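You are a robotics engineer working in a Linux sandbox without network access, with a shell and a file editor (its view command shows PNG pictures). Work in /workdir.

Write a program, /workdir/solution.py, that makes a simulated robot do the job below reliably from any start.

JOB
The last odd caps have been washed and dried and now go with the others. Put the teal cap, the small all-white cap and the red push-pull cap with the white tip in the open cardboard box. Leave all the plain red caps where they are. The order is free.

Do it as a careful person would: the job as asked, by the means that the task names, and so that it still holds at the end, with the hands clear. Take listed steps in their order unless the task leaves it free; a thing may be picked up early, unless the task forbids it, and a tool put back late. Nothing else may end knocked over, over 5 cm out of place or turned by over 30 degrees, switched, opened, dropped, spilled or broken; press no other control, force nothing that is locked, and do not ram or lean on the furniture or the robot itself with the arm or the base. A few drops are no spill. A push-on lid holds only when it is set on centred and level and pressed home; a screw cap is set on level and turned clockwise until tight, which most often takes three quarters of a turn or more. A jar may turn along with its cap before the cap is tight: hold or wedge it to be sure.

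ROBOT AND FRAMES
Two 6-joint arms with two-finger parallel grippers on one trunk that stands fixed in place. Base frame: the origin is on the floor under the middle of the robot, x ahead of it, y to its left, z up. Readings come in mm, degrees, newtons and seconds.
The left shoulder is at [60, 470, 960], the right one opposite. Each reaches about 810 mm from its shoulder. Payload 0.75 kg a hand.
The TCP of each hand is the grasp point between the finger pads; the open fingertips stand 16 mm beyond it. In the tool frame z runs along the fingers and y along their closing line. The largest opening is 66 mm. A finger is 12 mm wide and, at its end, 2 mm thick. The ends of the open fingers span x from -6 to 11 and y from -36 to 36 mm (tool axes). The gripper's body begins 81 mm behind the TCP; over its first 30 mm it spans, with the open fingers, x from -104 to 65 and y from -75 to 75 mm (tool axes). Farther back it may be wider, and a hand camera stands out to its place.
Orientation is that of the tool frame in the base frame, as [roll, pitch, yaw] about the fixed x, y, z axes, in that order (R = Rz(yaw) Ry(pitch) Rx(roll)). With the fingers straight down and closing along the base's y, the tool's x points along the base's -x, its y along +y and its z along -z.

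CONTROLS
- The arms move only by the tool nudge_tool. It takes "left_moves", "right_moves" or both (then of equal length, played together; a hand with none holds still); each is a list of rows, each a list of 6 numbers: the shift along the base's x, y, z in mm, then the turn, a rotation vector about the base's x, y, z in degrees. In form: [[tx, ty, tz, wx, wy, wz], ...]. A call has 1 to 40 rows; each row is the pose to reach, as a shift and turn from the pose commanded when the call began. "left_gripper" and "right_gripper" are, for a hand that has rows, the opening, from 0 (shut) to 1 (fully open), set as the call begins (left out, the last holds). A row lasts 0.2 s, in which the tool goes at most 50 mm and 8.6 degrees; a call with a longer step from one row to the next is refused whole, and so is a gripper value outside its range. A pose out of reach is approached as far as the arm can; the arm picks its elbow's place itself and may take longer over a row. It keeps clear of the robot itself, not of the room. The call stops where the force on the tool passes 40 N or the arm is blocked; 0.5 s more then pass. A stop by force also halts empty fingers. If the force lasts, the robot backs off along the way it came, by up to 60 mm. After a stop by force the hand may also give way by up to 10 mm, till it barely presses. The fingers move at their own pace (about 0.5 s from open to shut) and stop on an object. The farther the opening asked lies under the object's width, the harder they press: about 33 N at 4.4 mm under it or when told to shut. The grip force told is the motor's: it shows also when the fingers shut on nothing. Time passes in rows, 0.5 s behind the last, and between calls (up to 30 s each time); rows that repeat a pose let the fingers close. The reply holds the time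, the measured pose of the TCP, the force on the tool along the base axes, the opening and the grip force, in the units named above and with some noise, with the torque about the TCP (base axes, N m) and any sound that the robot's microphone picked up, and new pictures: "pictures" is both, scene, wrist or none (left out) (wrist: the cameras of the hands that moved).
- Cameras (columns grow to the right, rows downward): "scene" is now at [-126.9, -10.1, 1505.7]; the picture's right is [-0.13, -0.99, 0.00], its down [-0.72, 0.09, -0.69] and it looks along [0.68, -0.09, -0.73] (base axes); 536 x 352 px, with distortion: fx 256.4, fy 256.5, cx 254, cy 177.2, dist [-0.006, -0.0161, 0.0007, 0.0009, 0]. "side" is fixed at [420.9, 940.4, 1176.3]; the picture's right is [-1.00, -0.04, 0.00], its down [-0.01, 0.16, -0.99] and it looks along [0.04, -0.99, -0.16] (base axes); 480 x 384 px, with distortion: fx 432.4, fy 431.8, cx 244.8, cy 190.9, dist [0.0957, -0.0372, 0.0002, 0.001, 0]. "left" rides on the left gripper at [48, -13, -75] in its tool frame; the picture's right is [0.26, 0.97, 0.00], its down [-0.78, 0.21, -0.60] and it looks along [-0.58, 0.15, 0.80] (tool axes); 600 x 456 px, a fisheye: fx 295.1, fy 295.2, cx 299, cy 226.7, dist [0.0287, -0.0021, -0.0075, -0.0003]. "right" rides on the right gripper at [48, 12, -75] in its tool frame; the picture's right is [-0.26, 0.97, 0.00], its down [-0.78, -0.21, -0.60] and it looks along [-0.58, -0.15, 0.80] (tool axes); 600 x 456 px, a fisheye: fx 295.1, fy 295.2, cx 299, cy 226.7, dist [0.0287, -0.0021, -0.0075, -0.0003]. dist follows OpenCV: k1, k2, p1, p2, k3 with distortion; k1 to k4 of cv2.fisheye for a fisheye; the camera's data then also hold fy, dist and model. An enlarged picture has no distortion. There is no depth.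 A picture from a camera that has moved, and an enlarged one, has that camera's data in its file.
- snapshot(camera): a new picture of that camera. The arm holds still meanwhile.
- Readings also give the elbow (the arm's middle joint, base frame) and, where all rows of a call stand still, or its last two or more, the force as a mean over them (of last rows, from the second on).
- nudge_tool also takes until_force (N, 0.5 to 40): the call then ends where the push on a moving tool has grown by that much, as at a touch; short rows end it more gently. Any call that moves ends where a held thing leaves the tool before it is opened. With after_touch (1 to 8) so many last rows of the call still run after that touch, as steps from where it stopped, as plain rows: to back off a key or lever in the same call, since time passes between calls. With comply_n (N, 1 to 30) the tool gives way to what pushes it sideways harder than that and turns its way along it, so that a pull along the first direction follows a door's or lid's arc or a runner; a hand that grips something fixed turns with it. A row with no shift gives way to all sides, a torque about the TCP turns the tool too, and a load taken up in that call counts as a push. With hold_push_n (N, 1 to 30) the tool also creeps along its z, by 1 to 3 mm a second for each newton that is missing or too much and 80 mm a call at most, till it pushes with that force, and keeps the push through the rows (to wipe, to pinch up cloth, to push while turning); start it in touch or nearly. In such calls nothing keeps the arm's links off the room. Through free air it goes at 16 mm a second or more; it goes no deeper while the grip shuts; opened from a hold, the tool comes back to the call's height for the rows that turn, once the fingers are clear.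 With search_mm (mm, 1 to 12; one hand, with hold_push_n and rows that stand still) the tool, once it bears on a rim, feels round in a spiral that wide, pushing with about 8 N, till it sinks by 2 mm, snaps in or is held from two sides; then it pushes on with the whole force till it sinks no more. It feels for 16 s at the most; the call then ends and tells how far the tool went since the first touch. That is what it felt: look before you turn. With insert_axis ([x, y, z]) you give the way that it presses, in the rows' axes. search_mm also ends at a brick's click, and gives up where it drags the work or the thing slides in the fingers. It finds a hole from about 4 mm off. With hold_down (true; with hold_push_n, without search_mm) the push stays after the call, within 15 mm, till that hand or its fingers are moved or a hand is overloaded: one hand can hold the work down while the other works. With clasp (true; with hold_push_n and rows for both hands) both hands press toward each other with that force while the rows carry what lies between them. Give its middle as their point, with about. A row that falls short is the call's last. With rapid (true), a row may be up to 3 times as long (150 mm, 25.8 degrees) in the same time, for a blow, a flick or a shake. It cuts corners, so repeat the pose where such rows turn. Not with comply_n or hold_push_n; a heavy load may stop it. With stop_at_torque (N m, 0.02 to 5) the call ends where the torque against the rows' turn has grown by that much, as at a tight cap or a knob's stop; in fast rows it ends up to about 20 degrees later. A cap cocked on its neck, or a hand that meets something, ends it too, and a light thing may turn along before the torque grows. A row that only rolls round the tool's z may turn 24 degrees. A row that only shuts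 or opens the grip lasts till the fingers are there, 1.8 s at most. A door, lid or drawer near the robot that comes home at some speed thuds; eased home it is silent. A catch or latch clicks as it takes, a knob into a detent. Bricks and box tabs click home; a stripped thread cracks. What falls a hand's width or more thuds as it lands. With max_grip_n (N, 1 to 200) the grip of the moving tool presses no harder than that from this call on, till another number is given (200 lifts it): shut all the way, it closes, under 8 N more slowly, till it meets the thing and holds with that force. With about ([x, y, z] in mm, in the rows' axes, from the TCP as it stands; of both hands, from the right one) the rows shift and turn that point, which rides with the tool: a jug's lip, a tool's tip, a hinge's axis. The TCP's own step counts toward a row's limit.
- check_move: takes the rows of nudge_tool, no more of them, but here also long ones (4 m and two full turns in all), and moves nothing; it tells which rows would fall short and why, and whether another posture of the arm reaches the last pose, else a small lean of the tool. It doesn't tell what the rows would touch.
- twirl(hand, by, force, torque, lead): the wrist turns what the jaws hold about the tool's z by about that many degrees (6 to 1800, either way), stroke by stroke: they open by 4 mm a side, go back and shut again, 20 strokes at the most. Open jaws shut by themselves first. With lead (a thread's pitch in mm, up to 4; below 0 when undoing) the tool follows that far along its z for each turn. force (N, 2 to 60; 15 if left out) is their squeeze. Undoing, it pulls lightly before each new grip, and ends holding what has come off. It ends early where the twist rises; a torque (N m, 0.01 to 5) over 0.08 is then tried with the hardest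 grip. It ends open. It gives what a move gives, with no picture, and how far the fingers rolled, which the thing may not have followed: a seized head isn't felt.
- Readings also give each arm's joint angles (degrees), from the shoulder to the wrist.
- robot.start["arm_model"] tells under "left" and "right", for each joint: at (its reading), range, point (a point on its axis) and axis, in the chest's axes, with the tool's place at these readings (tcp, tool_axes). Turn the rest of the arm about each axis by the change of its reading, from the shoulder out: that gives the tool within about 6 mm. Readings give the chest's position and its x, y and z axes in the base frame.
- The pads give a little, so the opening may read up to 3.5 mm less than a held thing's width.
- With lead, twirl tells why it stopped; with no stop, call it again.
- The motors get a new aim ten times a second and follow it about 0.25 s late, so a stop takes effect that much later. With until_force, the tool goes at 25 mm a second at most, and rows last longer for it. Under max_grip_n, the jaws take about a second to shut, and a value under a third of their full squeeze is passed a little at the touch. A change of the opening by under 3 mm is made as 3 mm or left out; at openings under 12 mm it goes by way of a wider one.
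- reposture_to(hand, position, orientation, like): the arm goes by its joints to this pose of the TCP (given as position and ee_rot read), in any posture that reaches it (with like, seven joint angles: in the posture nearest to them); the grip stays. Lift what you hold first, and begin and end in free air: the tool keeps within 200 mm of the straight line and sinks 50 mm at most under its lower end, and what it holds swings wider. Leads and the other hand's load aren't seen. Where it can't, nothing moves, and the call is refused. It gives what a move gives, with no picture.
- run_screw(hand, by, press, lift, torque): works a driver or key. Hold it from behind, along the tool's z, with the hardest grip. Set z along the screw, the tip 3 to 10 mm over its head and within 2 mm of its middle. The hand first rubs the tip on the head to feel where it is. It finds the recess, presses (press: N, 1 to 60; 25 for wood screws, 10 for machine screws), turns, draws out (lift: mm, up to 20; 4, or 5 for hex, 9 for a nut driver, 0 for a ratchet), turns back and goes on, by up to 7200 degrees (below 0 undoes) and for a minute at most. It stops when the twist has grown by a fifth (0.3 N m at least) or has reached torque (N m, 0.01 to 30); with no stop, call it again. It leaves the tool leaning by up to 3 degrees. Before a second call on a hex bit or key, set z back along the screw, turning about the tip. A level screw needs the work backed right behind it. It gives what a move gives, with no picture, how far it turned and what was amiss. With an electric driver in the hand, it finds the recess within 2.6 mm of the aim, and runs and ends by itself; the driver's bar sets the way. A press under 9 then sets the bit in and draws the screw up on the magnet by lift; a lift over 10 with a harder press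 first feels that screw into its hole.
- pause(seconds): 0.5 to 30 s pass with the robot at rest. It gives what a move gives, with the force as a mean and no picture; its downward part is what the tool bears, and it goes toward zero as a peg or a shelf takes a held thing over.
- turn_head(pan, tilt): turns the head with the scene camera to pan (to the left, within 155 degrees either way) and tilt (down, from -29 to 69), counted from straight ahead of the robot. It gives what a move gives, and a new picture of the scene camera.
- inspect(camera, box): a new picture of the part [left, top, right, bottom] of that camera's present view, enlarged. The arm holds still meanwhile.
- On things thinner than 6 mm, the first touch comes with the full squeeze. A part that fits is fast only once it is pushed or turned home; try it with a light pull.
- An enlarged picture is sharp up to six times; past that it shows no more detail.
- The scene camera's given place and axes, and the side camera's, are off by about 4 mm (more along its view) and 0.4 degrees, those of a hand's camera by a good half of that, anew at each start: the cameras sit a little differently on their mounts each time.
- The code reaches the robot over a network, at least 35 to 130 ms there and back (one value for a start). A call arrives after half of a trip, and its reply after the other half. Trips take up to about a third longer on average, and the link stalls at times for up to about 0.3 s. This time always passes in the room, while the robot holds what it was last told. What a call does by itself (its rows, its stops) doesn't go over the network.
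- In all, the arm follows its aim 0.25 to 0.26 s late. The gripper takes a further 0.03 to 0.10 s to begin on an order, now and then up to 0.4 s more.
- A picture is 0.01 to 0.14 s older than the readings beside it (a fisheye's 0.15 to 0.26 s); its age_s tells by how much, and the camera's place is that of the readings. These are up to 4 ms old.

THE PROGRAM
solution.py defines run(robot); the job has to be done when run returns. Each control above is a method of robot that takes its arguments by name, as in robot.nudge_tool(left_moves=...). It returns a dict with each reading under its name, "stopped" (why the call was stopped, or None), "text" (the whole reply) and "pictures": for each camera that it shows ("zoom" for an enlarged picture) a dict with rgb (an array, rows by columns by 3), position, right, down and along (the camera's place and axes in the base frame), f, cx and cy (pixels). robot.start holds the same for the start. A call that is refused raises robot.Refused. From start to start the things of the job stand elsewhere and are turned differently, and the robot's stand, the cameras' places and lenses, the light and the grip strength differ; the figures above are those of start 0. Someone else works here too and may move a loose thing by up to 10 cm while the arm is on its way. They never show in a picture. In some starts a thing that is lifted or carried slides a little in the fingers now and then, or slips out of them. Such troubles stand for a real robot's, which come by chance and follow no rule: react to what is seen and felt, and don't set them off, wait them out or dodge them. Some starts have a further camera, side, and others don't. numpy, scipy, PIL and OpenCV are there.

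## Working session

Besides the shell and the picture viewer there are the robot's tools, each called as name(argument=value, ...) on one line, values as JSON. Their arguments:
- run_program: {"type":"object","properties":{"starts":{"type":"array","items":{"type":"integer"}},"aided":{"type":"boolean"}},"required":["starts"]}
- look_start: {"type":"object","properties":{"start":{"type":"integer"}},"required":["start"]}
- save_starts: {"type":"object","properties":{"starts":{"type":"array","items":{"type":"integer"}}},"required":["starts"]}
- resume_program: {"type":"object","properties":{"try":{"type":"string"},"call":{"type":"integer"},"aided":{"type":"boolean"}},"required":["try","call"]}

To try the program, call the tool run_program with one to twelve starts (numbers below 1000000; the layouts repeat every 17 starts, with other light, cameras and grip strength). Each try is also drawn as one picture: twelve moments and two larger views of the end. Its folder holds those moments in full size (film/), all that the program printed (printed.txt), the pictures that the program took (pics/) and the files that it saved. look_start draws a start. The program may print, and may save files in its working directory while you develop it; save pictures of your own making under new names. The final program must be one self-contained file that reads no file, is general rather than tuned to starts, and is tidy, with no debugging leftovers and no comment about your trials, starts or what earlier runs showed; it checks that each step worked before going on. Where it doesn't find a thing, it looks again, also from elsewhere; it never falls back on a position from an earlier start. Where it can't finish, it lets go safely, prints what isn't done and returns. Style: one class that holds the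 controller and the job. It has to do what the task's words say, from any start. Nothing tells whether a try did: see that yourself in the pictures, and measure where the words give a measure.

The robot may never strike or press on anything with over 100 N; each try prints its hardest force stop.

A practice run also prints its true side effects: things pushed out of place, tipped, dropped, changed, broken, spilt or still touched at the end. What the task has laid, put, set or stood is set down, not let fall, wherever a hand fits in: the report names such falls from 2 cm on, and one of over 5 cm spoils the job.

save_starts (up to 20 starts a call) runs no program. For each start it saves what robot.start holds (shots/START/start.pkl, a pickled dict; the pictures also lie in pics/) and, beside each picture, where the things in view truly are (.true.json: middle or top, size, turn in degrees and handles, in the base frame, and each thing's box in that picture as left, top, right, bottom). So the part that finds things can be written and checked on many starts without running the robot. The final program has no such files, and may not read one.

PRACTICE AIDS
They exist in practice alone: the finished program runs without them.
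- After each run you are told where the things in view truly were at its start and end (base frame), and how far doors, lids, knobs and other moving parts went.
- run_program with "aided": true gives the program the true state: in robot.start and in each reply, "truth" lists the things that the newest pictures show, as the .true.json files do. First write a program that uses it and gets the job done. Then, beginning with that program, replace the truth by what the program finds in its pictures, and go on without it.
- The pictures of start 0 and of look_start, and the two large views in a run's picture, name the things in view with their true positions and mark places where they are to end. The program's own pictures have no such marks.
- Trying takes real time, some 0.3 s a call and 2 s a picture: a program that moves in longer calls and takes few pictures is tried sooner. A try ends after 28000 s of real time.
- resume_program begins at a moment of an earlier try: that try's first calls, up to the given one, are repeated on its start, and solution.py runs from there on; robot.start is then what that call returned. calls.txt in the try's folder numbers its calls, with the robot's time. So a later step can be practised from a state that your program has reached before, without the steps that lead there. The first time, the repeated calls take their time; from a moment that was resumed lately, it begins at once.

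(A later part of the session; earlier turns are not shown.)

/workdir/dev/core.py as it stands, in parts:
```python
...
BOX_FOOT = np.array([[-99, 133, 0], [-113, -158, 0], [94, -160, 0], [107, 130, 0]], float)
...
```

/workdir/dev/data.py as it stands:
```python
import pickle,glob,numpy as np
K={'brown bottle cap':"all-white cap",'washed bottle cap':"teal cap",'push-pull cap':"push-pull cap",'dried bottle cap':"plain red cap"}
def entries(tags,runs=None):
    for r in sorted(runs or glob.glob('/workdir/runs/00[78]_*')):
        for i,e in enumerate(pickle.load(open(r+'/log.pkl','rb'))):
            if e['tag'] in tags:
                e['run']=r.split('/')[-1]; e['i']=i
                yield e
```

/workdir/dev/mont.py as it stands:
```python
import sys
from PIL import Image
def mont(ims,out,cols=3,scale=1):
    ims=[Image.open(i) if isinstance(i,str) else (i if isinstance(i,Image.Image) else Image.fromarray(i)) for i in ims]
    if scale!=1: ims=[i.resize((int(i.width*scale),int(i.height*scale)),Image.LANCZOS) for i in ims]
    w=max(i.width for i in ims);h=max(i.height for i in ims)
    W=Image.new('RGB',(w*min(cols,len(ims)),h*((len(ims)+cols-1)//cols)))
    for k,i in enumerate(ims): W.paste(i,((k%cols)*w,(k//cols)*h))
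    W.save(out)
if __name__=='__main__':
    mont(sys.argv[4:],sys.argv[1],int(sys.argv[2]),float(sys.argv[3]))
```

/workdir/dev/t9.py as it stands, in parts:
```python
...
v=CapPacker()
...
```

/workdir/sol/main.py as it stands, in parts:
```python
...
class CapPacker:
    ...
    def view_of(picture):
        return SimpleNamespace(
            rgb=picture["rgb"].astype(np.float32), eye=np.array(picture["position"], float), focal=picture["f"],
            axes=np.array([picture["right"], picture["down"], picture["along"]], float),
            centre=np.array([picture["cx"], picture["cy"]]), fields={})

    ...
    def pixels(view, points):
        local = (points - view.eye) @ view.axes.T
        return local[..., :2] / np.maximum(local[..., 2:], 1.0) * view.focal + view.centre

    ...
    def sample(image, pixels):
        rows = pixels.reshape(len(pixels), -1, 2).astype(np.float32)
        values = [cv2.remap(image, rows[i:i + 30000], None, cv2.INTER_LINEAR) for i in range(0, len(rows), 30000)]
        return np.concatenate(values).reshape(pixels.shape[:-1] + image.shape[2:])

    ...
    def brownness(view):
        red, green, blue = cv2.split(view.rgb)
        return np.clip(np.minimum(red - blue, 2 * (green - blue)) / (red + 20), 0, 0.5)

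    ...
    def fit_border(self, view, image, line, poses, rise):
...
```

```bash
cd /workdir && cat dev/t12.py dev/t13.py dev/show.py; ls runs runs/008_start1 runs/008_start1/pics | head -80; cat shots/0/pics/000_scene.true.json | head -c 3000
```

```text
from t9 import *
for s in range(17):
    d=pickle.load(open(f'/workdir/shots/{s}/start.pkl','rb')); T=tbox(json.load(open(f'/workdir/shots/{s}/pics/000_scene.true.json'))['things'])
    view=v.view_of(d['pictures']['scene']); t=time.time(); g,sc=v.guess_box(view); print(s,g-T,round(sc,2),round(time.time()-t,1))
grid=np.mgrid[-110:111:10,-110:111:10,0:1,-10:11:10].reshape(4,-1).T
for e in entries(['scene','boxzoom','scene_top','scene_over']):
    view=v.view_of(e['pic']); T=tbox(e['truth'])
    if e['i']==0: g,_=v.guess_box(view); continue
    if e['tag']=='boxzoom':
        p,sc=v.fit_border(view,v.brownness(view),BOX_OUTLINE,g[None],2); T0=p-T; print('\n',e['run'],g-T,p-T,round(sc,2),end=' ')
    elif e['tag']!='scene':
        q,sc=v.fit_border(view,v.brownness(view),BOX_OUTLINE,p+grid,0); print(e['tag'][6],(q-T-T0).round().astype(int),round(sc,2),end=' ')
from t9 import *
for e in entries(['strip']):
    if e['i']>3: continue
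    view=v.view_of(e['pic']); T=tbox(e['truth']); 
    spots=np.mgrid[-290:40:3,-330:300:3,0:1].reshape(3,-1).T; spots=spots[(spots[:,0]<-105)|(np.abs(spots[:,1]+12)>155)]+T[:3]
    print(e['run'],e['pic']['f'])
    for kind in (WHITE,TEAL,PUSH_PULL):
        t=time.time(); out=[]
        for p,sc in v.cap_candidates(view,kind,spots,4):
            d,n=min((np.linalg.norm(p[:2]-t_['centre'][:2]),t_['name']) for t_ in e['truth'])
            out.append(f"{sc:.2f} {n[:5] if d<25 else (p-T[:3])[:2].astype(int)} {d:.0f}")
        print('   ',kind,out,round(time.time()-t,1))
for e in entries(['scenecap']):
    view=v.view_of(e['pic']); out=[]
    for kind in (WHITE,TEAL,PUSH_PULL,PLAIN):
        c=v.fit_cap(view,kind,e['at'],RESTING_AXES,14,3); out.append(f"{kind[:5]} {c.score:.2f} z{c.axis[2]:.1f}")
    print(e['run'],e['kind'],out)
import sys,pickle; sys.path.insert(0,'/workdir/dev')
from mont import mont
tags=sys.argv[1].split(','); cols=int(sys.argv[2]); sc=float(sys.argv[3])
ims=[]
for r in sys.argv[4:]:
    for e in pickle.load(open(r+'/log.pkl','rb')):
        if e['tag'] in tags: ims.append(e['pic']['rgb'])
mont(ims,'/workdir/pics/a.png',cols,sc); print(len(ims))
runs:
002_start0
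003_start0
004_start0
005_start0
006_start0
006_start13
006_start4
007_start3
007_start9
008_start1
008_start10
008_start11
008_start12
008_start14
008_start15
008_start16
008_start2
008_start5
008_start6
008_start7
008_start8

runs/008_start1:
calls.txt
film
film.png
log.pkl
pics
printed.txt
solution.py

runs/008_start1/pics:
000_left.json
000_left.png
000_right.json
000_right.png
000_scene.json
000_scene.png
000_side.json
000_side.png
002_scene.json
002_scene.png
003_zoom.json
003_zoom.png
004_zoom.json
004_zoom.png
005_zoom.json
005_zoom.png
006_zoom.json
006_zoom.png
007_zoom.json
007_zoom.png
011_scene.json
011_scene.png
013_zoom.json
013_zoom.png
016_zoom.json
016_zoom.png
018_zoom.json
018_zoom.png
020_zoom.json
020_zoom.png
024_scene.json
024_scene.png
032_left.json
032_left.png
033_zoom.json
033_zoom.png
036_scene.json
036_scene.png
037_zoom.json
037_zoom.png
041_scene.json
041_scene.png
043_zoom.json
043_zoom.png
046_zoom.json
046_zoom.png
048_zoom.json
{"time_s": 0.0, "things": [{"name": "brown bottle cap", "centre": [430.0, 90.0, 728.0], "size": [24.0, 24.0, 16.0], "yaw": -180.0, "tilt": 0, "foot_top_z": [720.0, 736.0], "box": [205, 211, 211, 219]}, {"name": "cardboard box", "centre": [601.0, 5.0, 867.0], "size": [230.0, 331.0, 295.0], "yaw": 180.0, "tilt": 0, "foot_top_z": [720.0, 1015.0], "box": [167, 101, 271, 202]}, {"name": "washed bottle cap", "centre": [392.0, -48.0, 730.0], "size": [26.0, 26.0, 20.0], "yaw": -135.0, "tilt": 0, "foot_top_z": [720.0, 740.0], "box": [243, 214, 250, 224]}, {"name": "push-pull cap", "centre": [447.0, -105.0, 739.0], "size": [28.0, 28.0, 38.0], "yaw": -162.0, "tilt": 0, "foot_top_z": [720.0, 758.0], "box": [257, 198, 264, 210]}]}
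```

View /workdir/start0/pics/000_scene.png

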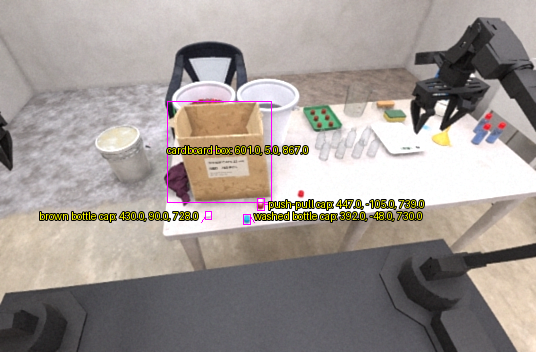

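```bash
cd /workdir && python dev/show.py insidez 4 0.7 runs/008_start1 runs/008_start5 runs/008_start7 runs/008_start12 && cp pics/a.png pics/b.png && python dev/show.py strip 2 1.3 runs/008_start1 runs/008_start5
```

```text
13
9
```

View /workdir/pics/b.png

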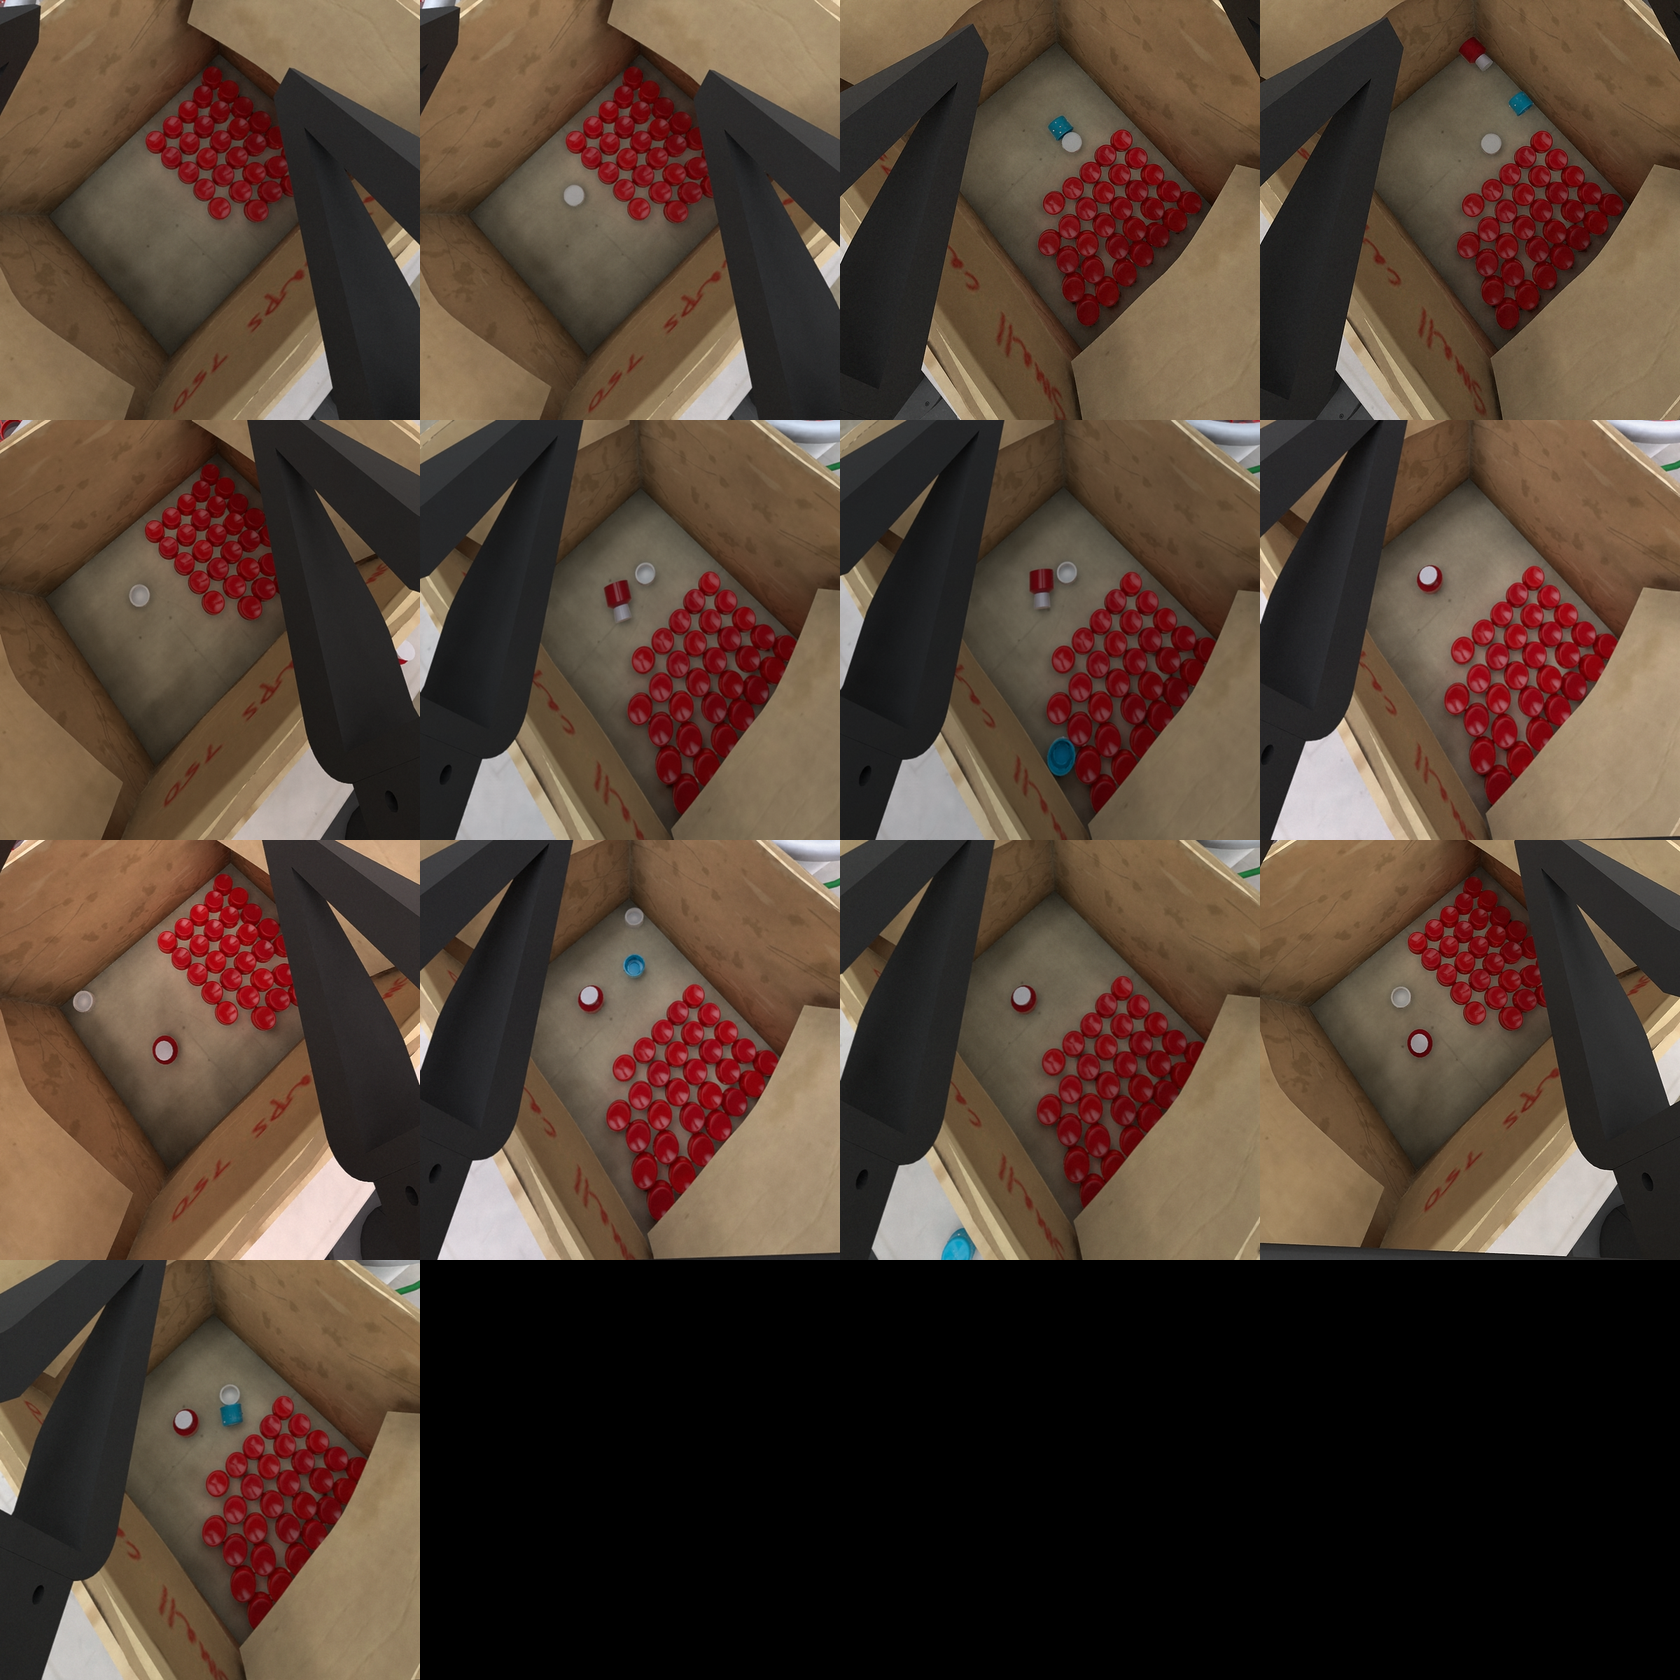

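View /workdir/pics/a.png

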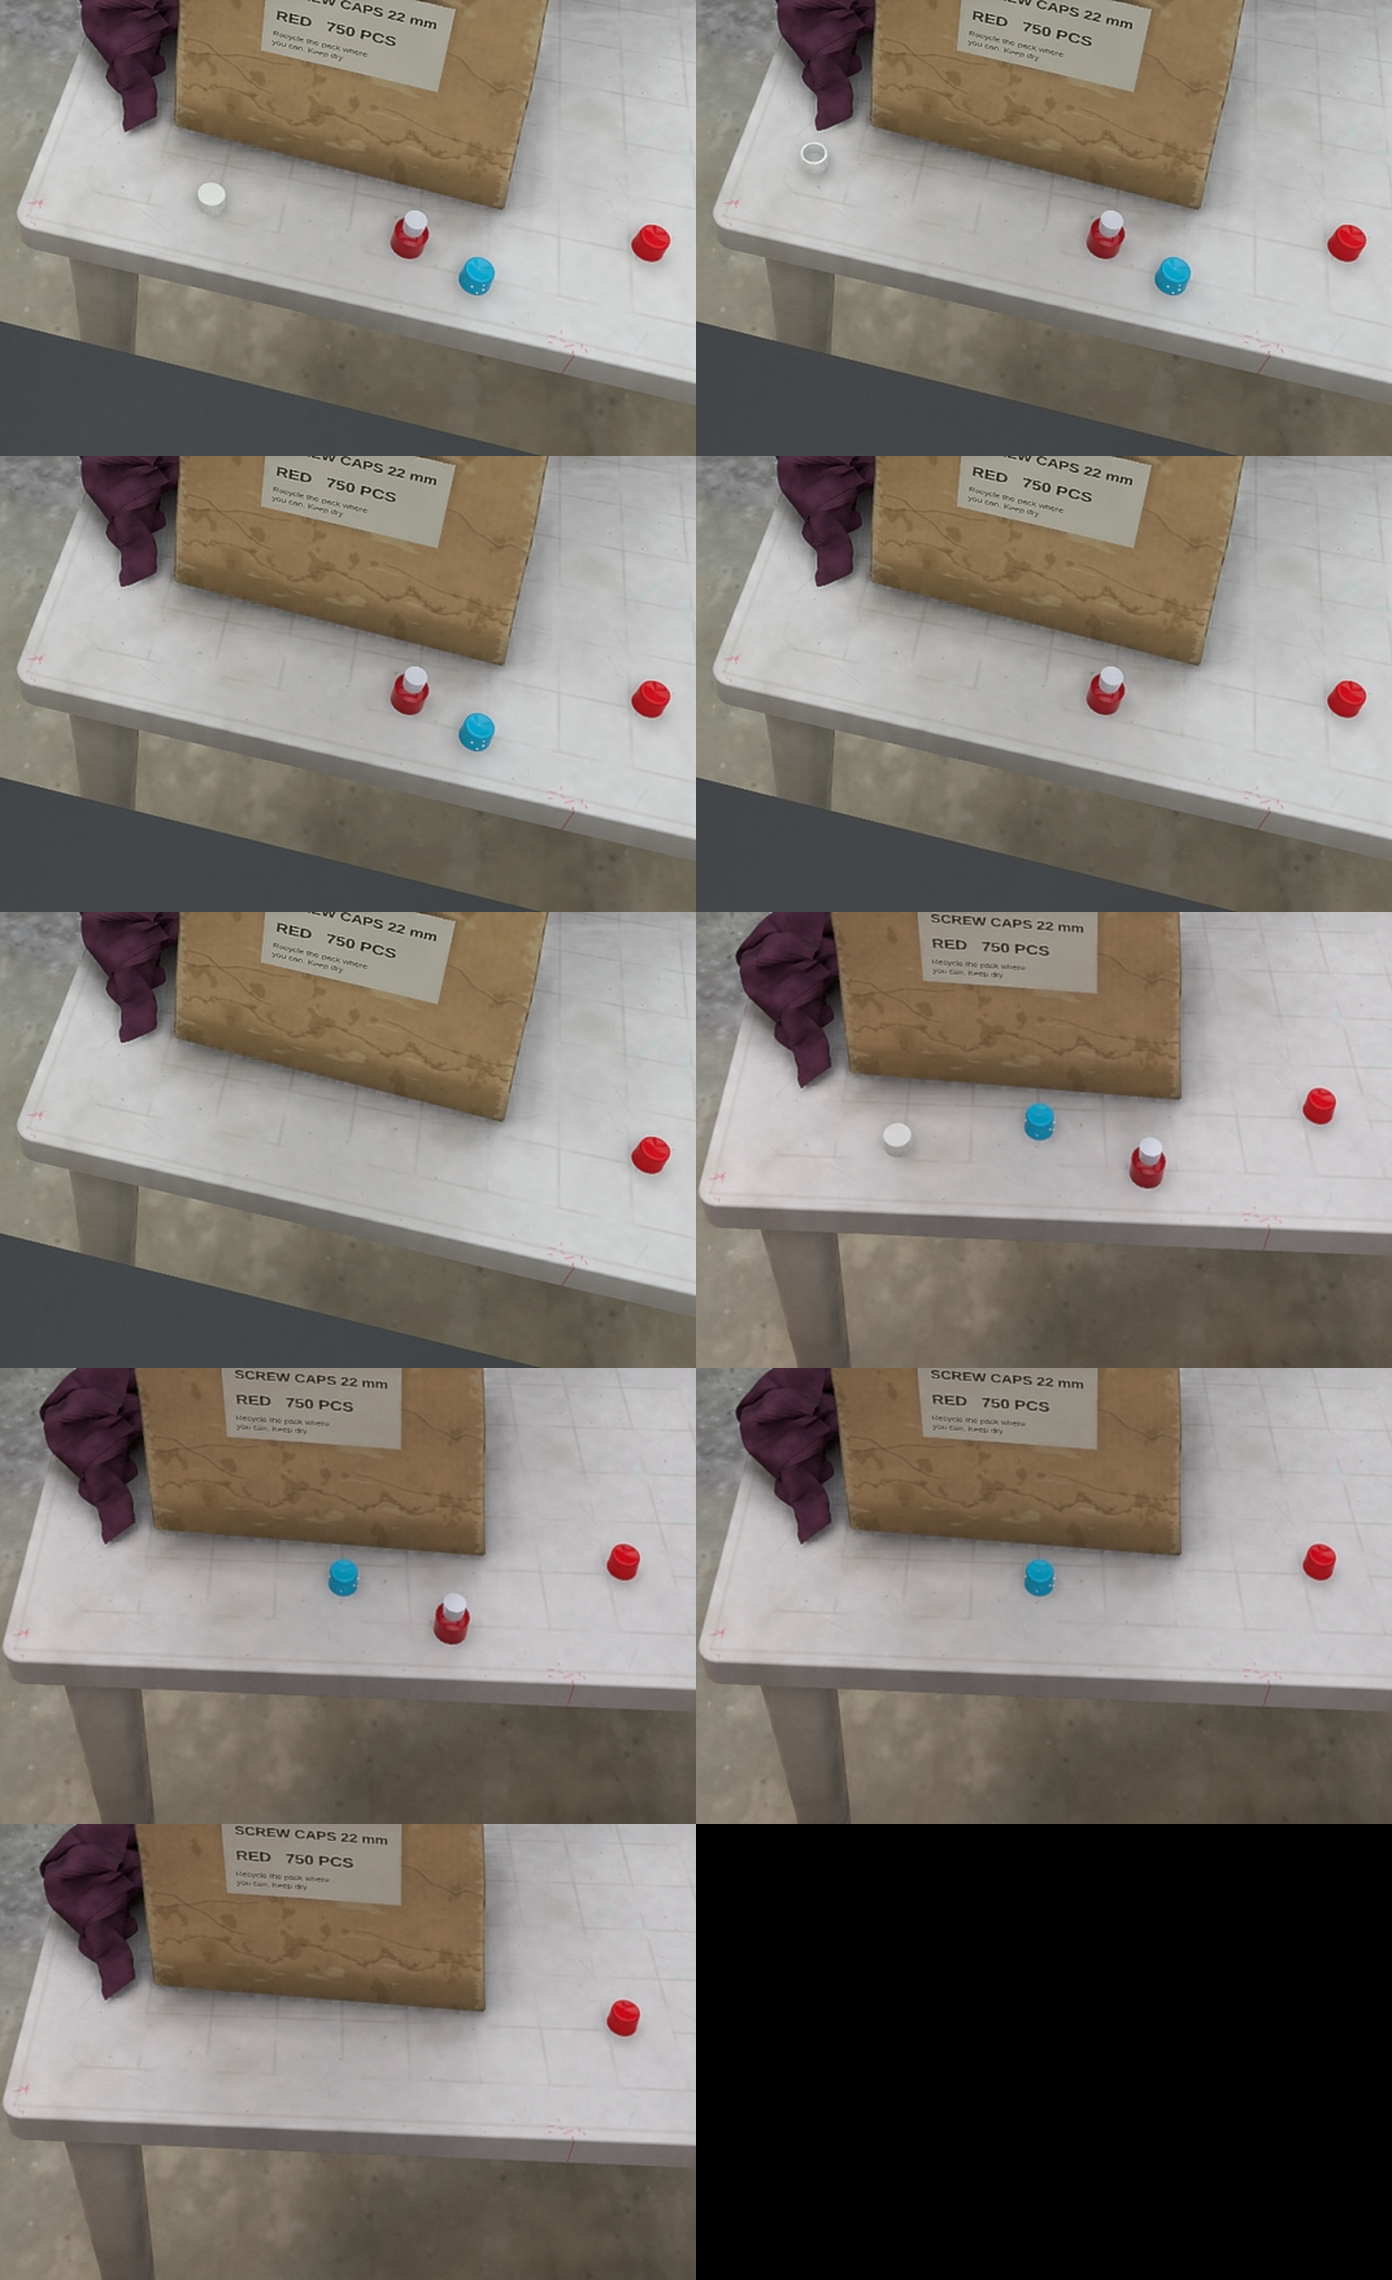

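```bash
cd /workdir && grep -h -E "above err|rel err|view err|STOP" runs/008*/printed.txt | head -120; python - <<'E'
import json
for s in range(17):
    T=json.load(open(f'/workdir/shots/{s}/pics/000_scene.true.json'))['things']
    b=[t for t in T if t['name']=='cardboard box'][0]
    import pickle; d=pickle.load(open(f'/workdir/shots/{s}/start.pkl','rb'))
    print(s,b['centre'],b['yaw'],d['left_position'],d['right_position'],d['head pan, tilt'])
E
```

```text
  above err [-0.9  3.2  1.1] F 21.5 (-12, 45, 15, 46, 50)
  rel err [ 0.4 -1.9  1.2] F 5.3 spot [516.  60. 920.]
view err [-0.1  1.6  5.5] F 18.9
  above err [ 1.1  0.8 -2.8] F 22.8 (-67, 45, 16, 41, 50)
  rel err [ 1.   0.5 -0.8] F 23.5 spot [556.  90. 920.]
view err [-1.3  0.6  5.5] F 27.5
  above err [  0.4  -1.5 -11.1] F 26.4 (59, 75, 13, 30, 50)
  rel err [-0.1 -0.3  3.2] F 5.8 spot [596.  55. 920.]
view err [ 1.8  0.8 -5.5] F 9.4
  above err [ 0.8  0.5 -3. ] F 5.5 (46, 55, 15, 34, 34)
  rel err [-0.2 -0.3 -8.6] F 32.5 spot [541.  35. 920.]
view err [-0.5 -1.2  9.5] F 33.6
  above err [-1.1  1.3 -1.6] F 25.0 (-12, 45, 15, 46, 50)
  rel err [ 1.3 -1.8 -2.8] F 11.4 spot [516.  60. 920.]
view err [-1.3 -0.1  3.4] F 21.8
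  above err [ 0.1 -3.6 -3.3] F 32.6 (76, 75, 13, 26, 50)
  rel err [ 2.9 -1.6 -1. ] F 14.8 spot [566.  55. 920.]
view err [-1.5  0.8 -0.6] F 18.6
  above err [-1.6 -2.  -5.8] F 29.5 (43, 70, 12, 23, 42)
  rel err [0.9 2.2 5. ] F 10.4 spot [613.7  45.9 920. ]
view err [ 2.8 -3.4 -4.8] F 15.6
  STOP stopped in row 3 (left hand): the force on the tool passed its limit at 40 N (the readings are from after the stop); the commanded pose is now the measured one
  above err [-0.5 -0.3 -4.2] F 21.4 (16, 55, 13, 40, 50)
  rel err [-0.1  1.4  1.4] F 7.7 spot [516.   5. 920.]
view err [1.1 0.9 5.1] F 23.1
  above err [ 0.1 -0.5 -4. ] F 26.0 (43, 55, 15, 36, 50)
  rel err [ 1.2  0.3 -5.7] F 30.2 spot [566.   5. 920.]
view err [ 1.2 -0.4  0.2] F 8.3
  above err [-2.6 -2.3 -4.2] F 24.8 (-39, 55, 15, 34, 50)
  rel err [ 0.6 -0.2 -4.4] F 28.0 spot [606.  35. 920.]
view err [-0.3  0.9 -0.8] F 30.3
  above err [ 0.9 -2.5 -9.3] F 30.5 (31, 65, 12, 28, 50)
  rel err [ 1.8  1.6 -7.1] F 7.1 spot [566.  55. 920.]
view err [-3.9 -1.2 17.3] F 24.9
  above err [ 0.9 -0.3  0.9] F 5.0 (-50, 50, 15, 37, 50)
  rel err [-0.   0.6 -7.1] F 27.9 spot [606.  85. 920.]
view err [ 0.6 -0.2 -0.8] F 8.8
  above err [ -0.3  -0.3 -11.7] F 31.9 (43, 75, 13, 26, 42)
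  rel err [ 0.5  1.6 -4.8] F 35.1 spot [621.  45. 920.]
view err [ 2.6 -2.2  2. ] F 11.6
  above err [-0.3 -1.9 -4.4] F 21.4 (16, 55, 13, 40, 50)
  rel err [ 1.8 -0.1  2.8] F 9.0 spot [516.   5. 920.]
view err [ 0.6 -0.4 -2.7] F 35.1
  above err [-1.9 -0.5  5.1] F 26.4 (-71, 55, 16, 39, 50)
  rel err [ 0.4 -0.2  1.1] F 4.3 spot [556.  35. 920.]
view err [1.8 1.9 3.5] F 32.2
  above err [-18.6  16.5  12.7] F 25.0 (57, 65, 15, 37, 50)
  rel err [ 8.6 -9.4 16.2] F 22.5 spot [596.   5. 920.]
view err [ 6.  -3.1 -4.3] F 9.0
  above err [-1.1 -0.6 -2.9] F 23.5 (-12, 45, 15, 46, 50)
  rel err [-0.  -0.8 -3.2] F 25.9 spot [516.  60. 920.]
view err [0.5 0.3 3.1] F 10.5
  above err [ 4.  -2.9 -5.3] F 9.2 (76, 75, 13, 26, 50)
  rel err [ -0.4  -0.8 -10. ] F 33.7 spot [566.  55. 920.]
view err [-0.6  0.1  3.9] F 9.0
  above err [-0.7 -1.6 -8.3] F 28.9 (43, 70, 13, 26, 42)
  rel err [1.6 0.3 1.7] F 4.5 spot [611.  45. 920.]
view err [ 4.2 -3.2  1.6] F 34.6
  above err [-1.  -0.3 -5.4] F 26.3 (28, 60, 20, 41, 50)
  rel err [2.9 0.2 5.2] F 9.0 spot [566.   5. 920.]
view err [-0.7  0.8 -2.1] F 37.8
  above err [-2.8  0.2 -3.9] F 24.7 (-39, 55, 15, 34, 50)
  rel err [2.3 1.1 0.2] F 6.9 spot [606.  35. 920.]
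view err [-0.1  0.6 -0.8] F 10.9
  above err [-1.   0.6  3.2] F 16.2 (54, 75, 14, 27, 50)
  rel err [-0.4  0.5  1.9] F 7.2 spot [646.   5. 920.]
view err [ 1.3 -2.5 -3.8] F 8.3
  above err [-0.1  0.3 -2. ] F 25.0 (-12, 45, 15, 46, 50)
  rel err [ 1.4  0.1 -0.8] F 25.9 spot [516.  60. 920.]
view err [-1.8 -0.6 -1.7] F 35.8
  above err [1.4 1.3 4.7] F 18.8 (-67, 45, 16, 41, 50)
  rel err [-0.3  0.3 -3. ] F 28.9 spot [556.  90. 920.]
view err [-2.6 -1.   1.7] F 21.4
  above err [-1.4  1.3 -1.5] F 15.4 (-9, 55, 14, 42, 50)
  rel err [ 1.4 -0.6  2. ] F 8.7 spot [566.  55. 920.]
view err [0.6 1.1 4.1] F 30.0
  above err [-3.9  2.3 -6.3] F 28.4 (43, 75, 13, 23, 50)
  rel err [0.7 0.2 1.3] F 11.2 spot [616.  55. 920.]
view err [1.  2.3 1.3] F 22.1
  above err [-2.5 -2.5 -1.9] F 25.1 (29, 60, 12, 26, 26)
  rel err [2.7 1.9 2.5] F 5.6 spot [576.  30. 920.]
view err [-1.3  1.1  9.9] F 30.5
  above err [ 0.7 -1.7 -7.4] F 24.2 (28, 60, 20, 41, 50)
  rel err [ 1.4 -0.   2.5] F 7.8 spot [566.   5. 920.]
view err [-0.7 -2.   2.2] F 7.7
  above err [-1.7 -2.4 -4.4] F 29.3 (-39, 55, 15, 34, 50)
  rel err [ 1.1 -1.3 -4.8] F 32.0 spot [606.  35. 920.]
view err [0.5 2.8 3.6] F 22.5
  above err [ 0.6 -0.4  3. ] F 20.4 (-38, 70, 14, 29, 50)
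  rel err [ 0.2 -0.1 -6.7] F 34.1 spot [646.   5. 920.]
view err [-1.9  1.5  4.8] F 15.8
  above err [ 1.6 -0.9 -3.4] F 8.7 (31, 65, 12, 29, 50)
  rel err [ 1.8 -0.9 -3. ] F 27.0 spot [566.  55. 920.]
view err [-2.2 -0.2 11. ] F 11.8
  above err [ 0.8  3.2 -2.6] F 24.0 (-50, 50, 15, 37, 50)
  rel err [ 1.2 -0.7 -2. ] F 26.9 spot [606.  85. 920.]
view err [1.1 0.8 0.7] F 5.8
  above err [ 1.8 -1.5  4.4] F 30.1 (43, 75, 13, 26, 42)
  rel err [ 1.8 -1.2 -5.4] F 34.2 spot [621.  45. 920.]
view err [ 0.2  0.1 -1.1] F 27.1
  above err [-1.9  0.1 -6.3] F 29.7 (31, 65, 12, 28, 50)
  rel err [ 1.6  0.5 -0.9] F 5.8 spot [566.  55. 920.]
view err [-4.  -1.8 24.3] F 31.0
  above err [ 0.1  2.2 -1.5] F 23.9 (-50, 50, 15, 37, 50)
  rel err [1.3 0.8 3.7] F 21.5 spot [606.  85. 920.]
view err [ 0.5  0.4 -1.1] F 8.8
  above err [-2.2  1.1 -6.1] F 32.7 (43, 75, 13, 26, 42)
  rel err [ 0.6  0.1 -0.7] F 9.8 spot [621.  45. 920.]
view err [ 2.2  0.9 -6.8] F 8.7
0 [601.0, 5.0, 867.0] 180.0 [300.4, 470.4, 1158.2] [300.3, -470.0, 1158.1] [-7.2, 46.8]
1 [551.0, 5.0, 867.0] 180.0 [300.7, 470.0, 1158.6] [299.1, -190.8, 1200.8] [15.0, 49.0]
2 [551.0, 5.0, 867.0] 180.0 [258.3, 132.3, 1199.7] [300.6, -470.4, 1157.8] [13.8, 37.5]
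3 [601.0, 5.0, 867.0] 180.0 [300.3, 469.7, 1158.2] [300.5, -469.5, 1158.2] [7.2, 43.8]
4 [551.0, 5.0, 867.0] 180.0 [300.4, 470.0, 1158.3] [300.5, -469.9, 1158.5] [-7.8, 45.6]
5 [601.0, 5.0, 867.0] 180.0 [300.5, 470.2, 1157.8] [254.9, -138.9, 1200.0] [2.9, 40.3]
6 [601.0, -45.0, 867.0] 180.0 [300.5, 469.3, 1157.9] [300.9, -188.0, 1200.5] [3.0, 42.9]
7 [601.0, 5.0, 867.0] 180.0 [300.6, 469.8, 1158.0] [300.4, -470.2, 1158.3] [0.3, 46.0]
8 [601.0, 5.0, 867.0] 180.0 [301.0, 470.3, 1196.9] [301.2, -186.8, 1201.0] [9.2, 49.0]
9 [551.0, 5.0, 867.0] 180.0 [300.2, 470.0, 1158.3] [300.3, -470.5, 1158.6] [6.4, 45.6]
10 [551.0, 5.0, 867.0] 180.0 [300.7, 469.6, 1197.5] [301.3, -187.4, 1200.6] [8.0, 40.0]
11 [551.0, -45.0, 867.0] 180.0 [300.3, 469.8, 1157.8] [300.7, -469.9, 1158.3] [4.8, 50.4]
12 [601.0, 5.0, 867.0] 180.0 [300.6, 470.3, 1158.5] [250.5, -145.2, 1200.6] [-4.2, 46.3]
13 [601.0, 55.0, 867.0] 180.0 [258.5, 132.1, 1200.3] [300.6, -470.2, 1158.3] [3.8, 51.6]
14 [551.0, -45.0, 867.0] 180.0 [300.9, 470.3, 1198.2] [282.9, -213.4, 1200.9] [8.8, 45.8]
15 [551.0, 5.0, 867.0] 180.0 [300.6, 469.9, 1158.3] [300.4, -188.9, 1200.8] [4.8, 47.5]
16 [601.0, -45.0, 867.0] 180.0 [301.0, 469.7, 1157.9] [300.4, -469.9, 1158.1] [-13.2, 49.3]
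```

```bash
cd /workdir && cat > dev/t14.py <<'E'
from t9 import *
EDGE=np.array([[-70,130,4],[103,126,4],[94,-100,4]],float)
grid=np.mgrid[-50:51:5,-50:51:5,0:1,-6:7:3].reshape(4,-1).T
ims=[]
for e in entries(['insidez']):
    if e['run']=='008_start14': continue
    view=v.view_of(e['pic']); box=e['box']; br=v.brownness(view)
    res=[]
    img=np.maximum(br,0.22)
    for line in (EDGE,EDGE[::-1]):
        res.append(v.fit_border(view,img,line,box+grid,0))
    pose,sc=max(res,key=lambda r:r[1]); print(e['run'],e['cam'],pose-box,[round(r[1],3) for r in res],round(view.focal))
    R=Rotation.from_euler('z',pose[3],degrees=True)
    g=np.mgrid[130:-131:-1,170:-171:-1,8:9].reshape(3,-1).T
    px=v.pixels(view,R.apply(g)+pose[:3]).reshape(261,341,2)
    top=v.sample(view.rgb,px).astype(np.uint8)
    for a,b in zip(BOX_FOOT,np.roll(BOX_FOOT,1,0)): cv2.line(top,(int(170-a[1]),int(130-a[0])),(int(170-b[1]),int(130-b[0])),(0,255,0),1)
    ims.append(top)
mont(ims,'/workdir/pics/a.png',6,.9)
E
cd dev && python t14.py
```

```text
007_start3 right [  7.7 -15.4   0.    1.8] [np.float64(0.125), np.float64(0.013)] 536
007_start3 left [  4.9 -16.3   0.    0.8] [np.float64(0.115), np.float64(0.017)] 516
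007_start3 left [  5.  -16.3   0.    0.6] [np.float64(0.114), np.float64(0.056)] 525
007_start9 right [101.3  81.2   0.   51.8] [np.float64(0.119), np.float64(0.268)] 543
007_start9 left [ 5.5 20.9  0.  -2. ] [np.float64(0.138), np.float64(0.008)] 534
007_start9 right [110.3  76.    0.   49.1] [np.float64(0.111), np.float64(0.263)] 536
008_start1 left [-7.  19.8  0.   0. ] [np.float64(0.125), np.float64(0.051)] 542
008_start1 left [-6.6 19.5  0.   0.1] [np.float64(0.127), np.float64(0.05)] 543
008_start1 right [2.9 0.5 0.  0.2] [np.float64(0.115), np.float64(0.056)] 518
008_start1 right [104.8  78.9   0.   47.3] [np.float64(0.097), np.float64(0.148)] 542
008_start10 left [-21.6 -19.    0.    3. ] [np.float64(0.133), np.float64(0.056)] 539
008_start10 right [ 21.3 -19.2   0.    2.3] [np.float64(0.119), np.float64(0.097)] 527
008_start10 right [ 18.2 -21.4   0.    3.3] [np.float64(0.106), np.float64(0.066)] 525
008_start11 right [12.4 -2.1  0.   2.2] [np.float64(0.104), np.float64(0.06)] 562
008_start11 right [12.1 -2.2  0.   2.3] [np.float64(0.095), np.float64(0.058)] 556
008_start11 left [ 6.6 13.9  0.  -2.3] [np.float64(0.12), np.float64(0.069)] 550
008_start12 right [124.   93.8   0.   45.8] [np.float64(0.116), np.float64(0.265)] 549
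008_start12 left [15.9  0.2  0.   0.2] [np.float64(0.134), np.float64(0.023)] 511
008_start12 right [6.1 4.  0.  0. ] [np.float64(0.106), np.float64(0.039)] 528
008_start15 left [ -2.9 -20.4   0.    1.6] [np.float64(0.124), np.float64(0.008)] 539
008_start15 right [-0.  -6.4  0.   0.8] [np.float64(0.111), np.float64(0.068)] 534
008_start15 right [ 0.  -6.6  0.   0.9] [np.float64(0.1), np.float64(0.056)] 527
008_start16 right [-8.9  1.   0.   0.1] [np.float64(0.112), np.float64(0.055)] 532
008_start16 left [-9.5 -2.9  0.   0.2] [np.float64(0.117), np.float64(0.052)] 550
008_start16 right [-10.1   0.8   0.    0.3] [np.float64(0.096), np.float64(0.055)] 529
008_start2 left [-22.  -29.3   0.    4.8] [np.float64(0.134), np.float64(0.017)] 533
008_start2 left [-22.8 -29.9   0.    4.8] [np.float64(0.13), np.float64(0.019)] 533
008_start5 left [7.1 8.8 0.  0.3] [np.float64(0.129), np.float64(0.057)] 518
008_start5 right [ -1.9 -11.7   0.    0.1] [np.float64(0.106), np.float64(0.014)] 527
008_start5 right [ -2.3 -12.2   0.    0.2] [np.float64(0.104), np.float64(0.015)] 537
008_start6 right [ 14.2 -16.1   0.    1.3] [np.float64(0.093), np.float64(0.032)] 535
008_start6 left [-0.9  6.8  0.  -1.2] [np.float64(0.135), np.float64(0.067)] 555
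008_start6 left [-1.1  6.2  0.  -1.1] [np.float64(0.134), np.float64(0.067)] 559
008_start7 right [-9.5  8.3  0.  -0.7] [np.float64(0.102), np.float64(0.016)] 541
008_start7 left [ 4.4 -8.1  0.   0.6] [np.float64(0.095), np.float64(0.008)] 515
008_start7 right [-9.1  8.4  0.  -0.7] [np.float64(0.1), np.float64(0.013)] 526
008_start8 right [-4.8 16.4  0.  -0.7] [np.float64(0.121), np.float64(0.017)] 556
008_start8 left [16.4 27.2  0.  -1.6] [np.float64(0.128), np.float64(0.012)] 513
008_start8 right [-4.  15.1  0.  -1. ] [np.float64(0.116), np.float64(0.047)] 518
```

```bash
cd /workdir/dev && sed -i 's/for line in (EDGE,EDGE\[::-1\])/for line in (EDGE,)/' t14.py && python t14.py | awk '{print $1,$2,$(NF-1)}' | tr '\n' ';'
```

```text
007_start3 right [np.float64(0.125)];007_start3 left [np.float64(0.115)];007_start3 left [np.float64(0.114)];007_start9 right [np.float64(0.119)];007_start9 left [np.float64(0.138)];007_start9 right [np.float64(0.111)];008_start1 left [np.float64(0.125)];008_start1 left [np.float64(0.127)];008_start1 right [np.float64(0.115)];008_start1 right [np.float64(0.097)];008_start10 left [np.float64(0.133)];008_start10 right [np.float64(0.119)];008_start10 right [np.float64(0.106)];008_start11 right [np.float64(0.104)];008_start11 right [np.float64(0.095)];008_start11 left [np.float64(0.12)];008_start12 right [np.float64(0.116)];008_start12 left [np.float64(0.134)];008_start12 right [np.float64(0.106)];008_start15 left [np.float64(0.124)];008_start15 right [np.float64(0.111)];008_start15 right [np.float64(0.1)];008_start16 right [np.float64(0.112)];008_start16 left [np.float64(0.117)];008_start16 right [np.float64(0.096)];008_start2 left [np.float64(0.134)];008_start2 left [np.float64(0.13)];008_start5 left [np.float64(0.129)];008_start5 right [np.float64(0.106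)];008_start5 right [np.float64(0.104)];008_start6 right [np.float64(0.093)];008_start6 left [np.float64(0.135)];008_start6 left [np.float64(0.134)];008_start7 right [np.float64(0.102)];008_start7 left [np.float64(0.095)];008_start7 right [np.float64(0.1)];008_start8 right [np.float64(0.121)];008_start8 left [np.float64(0.128)];008_start8 right [np.float64(0.116)];
```

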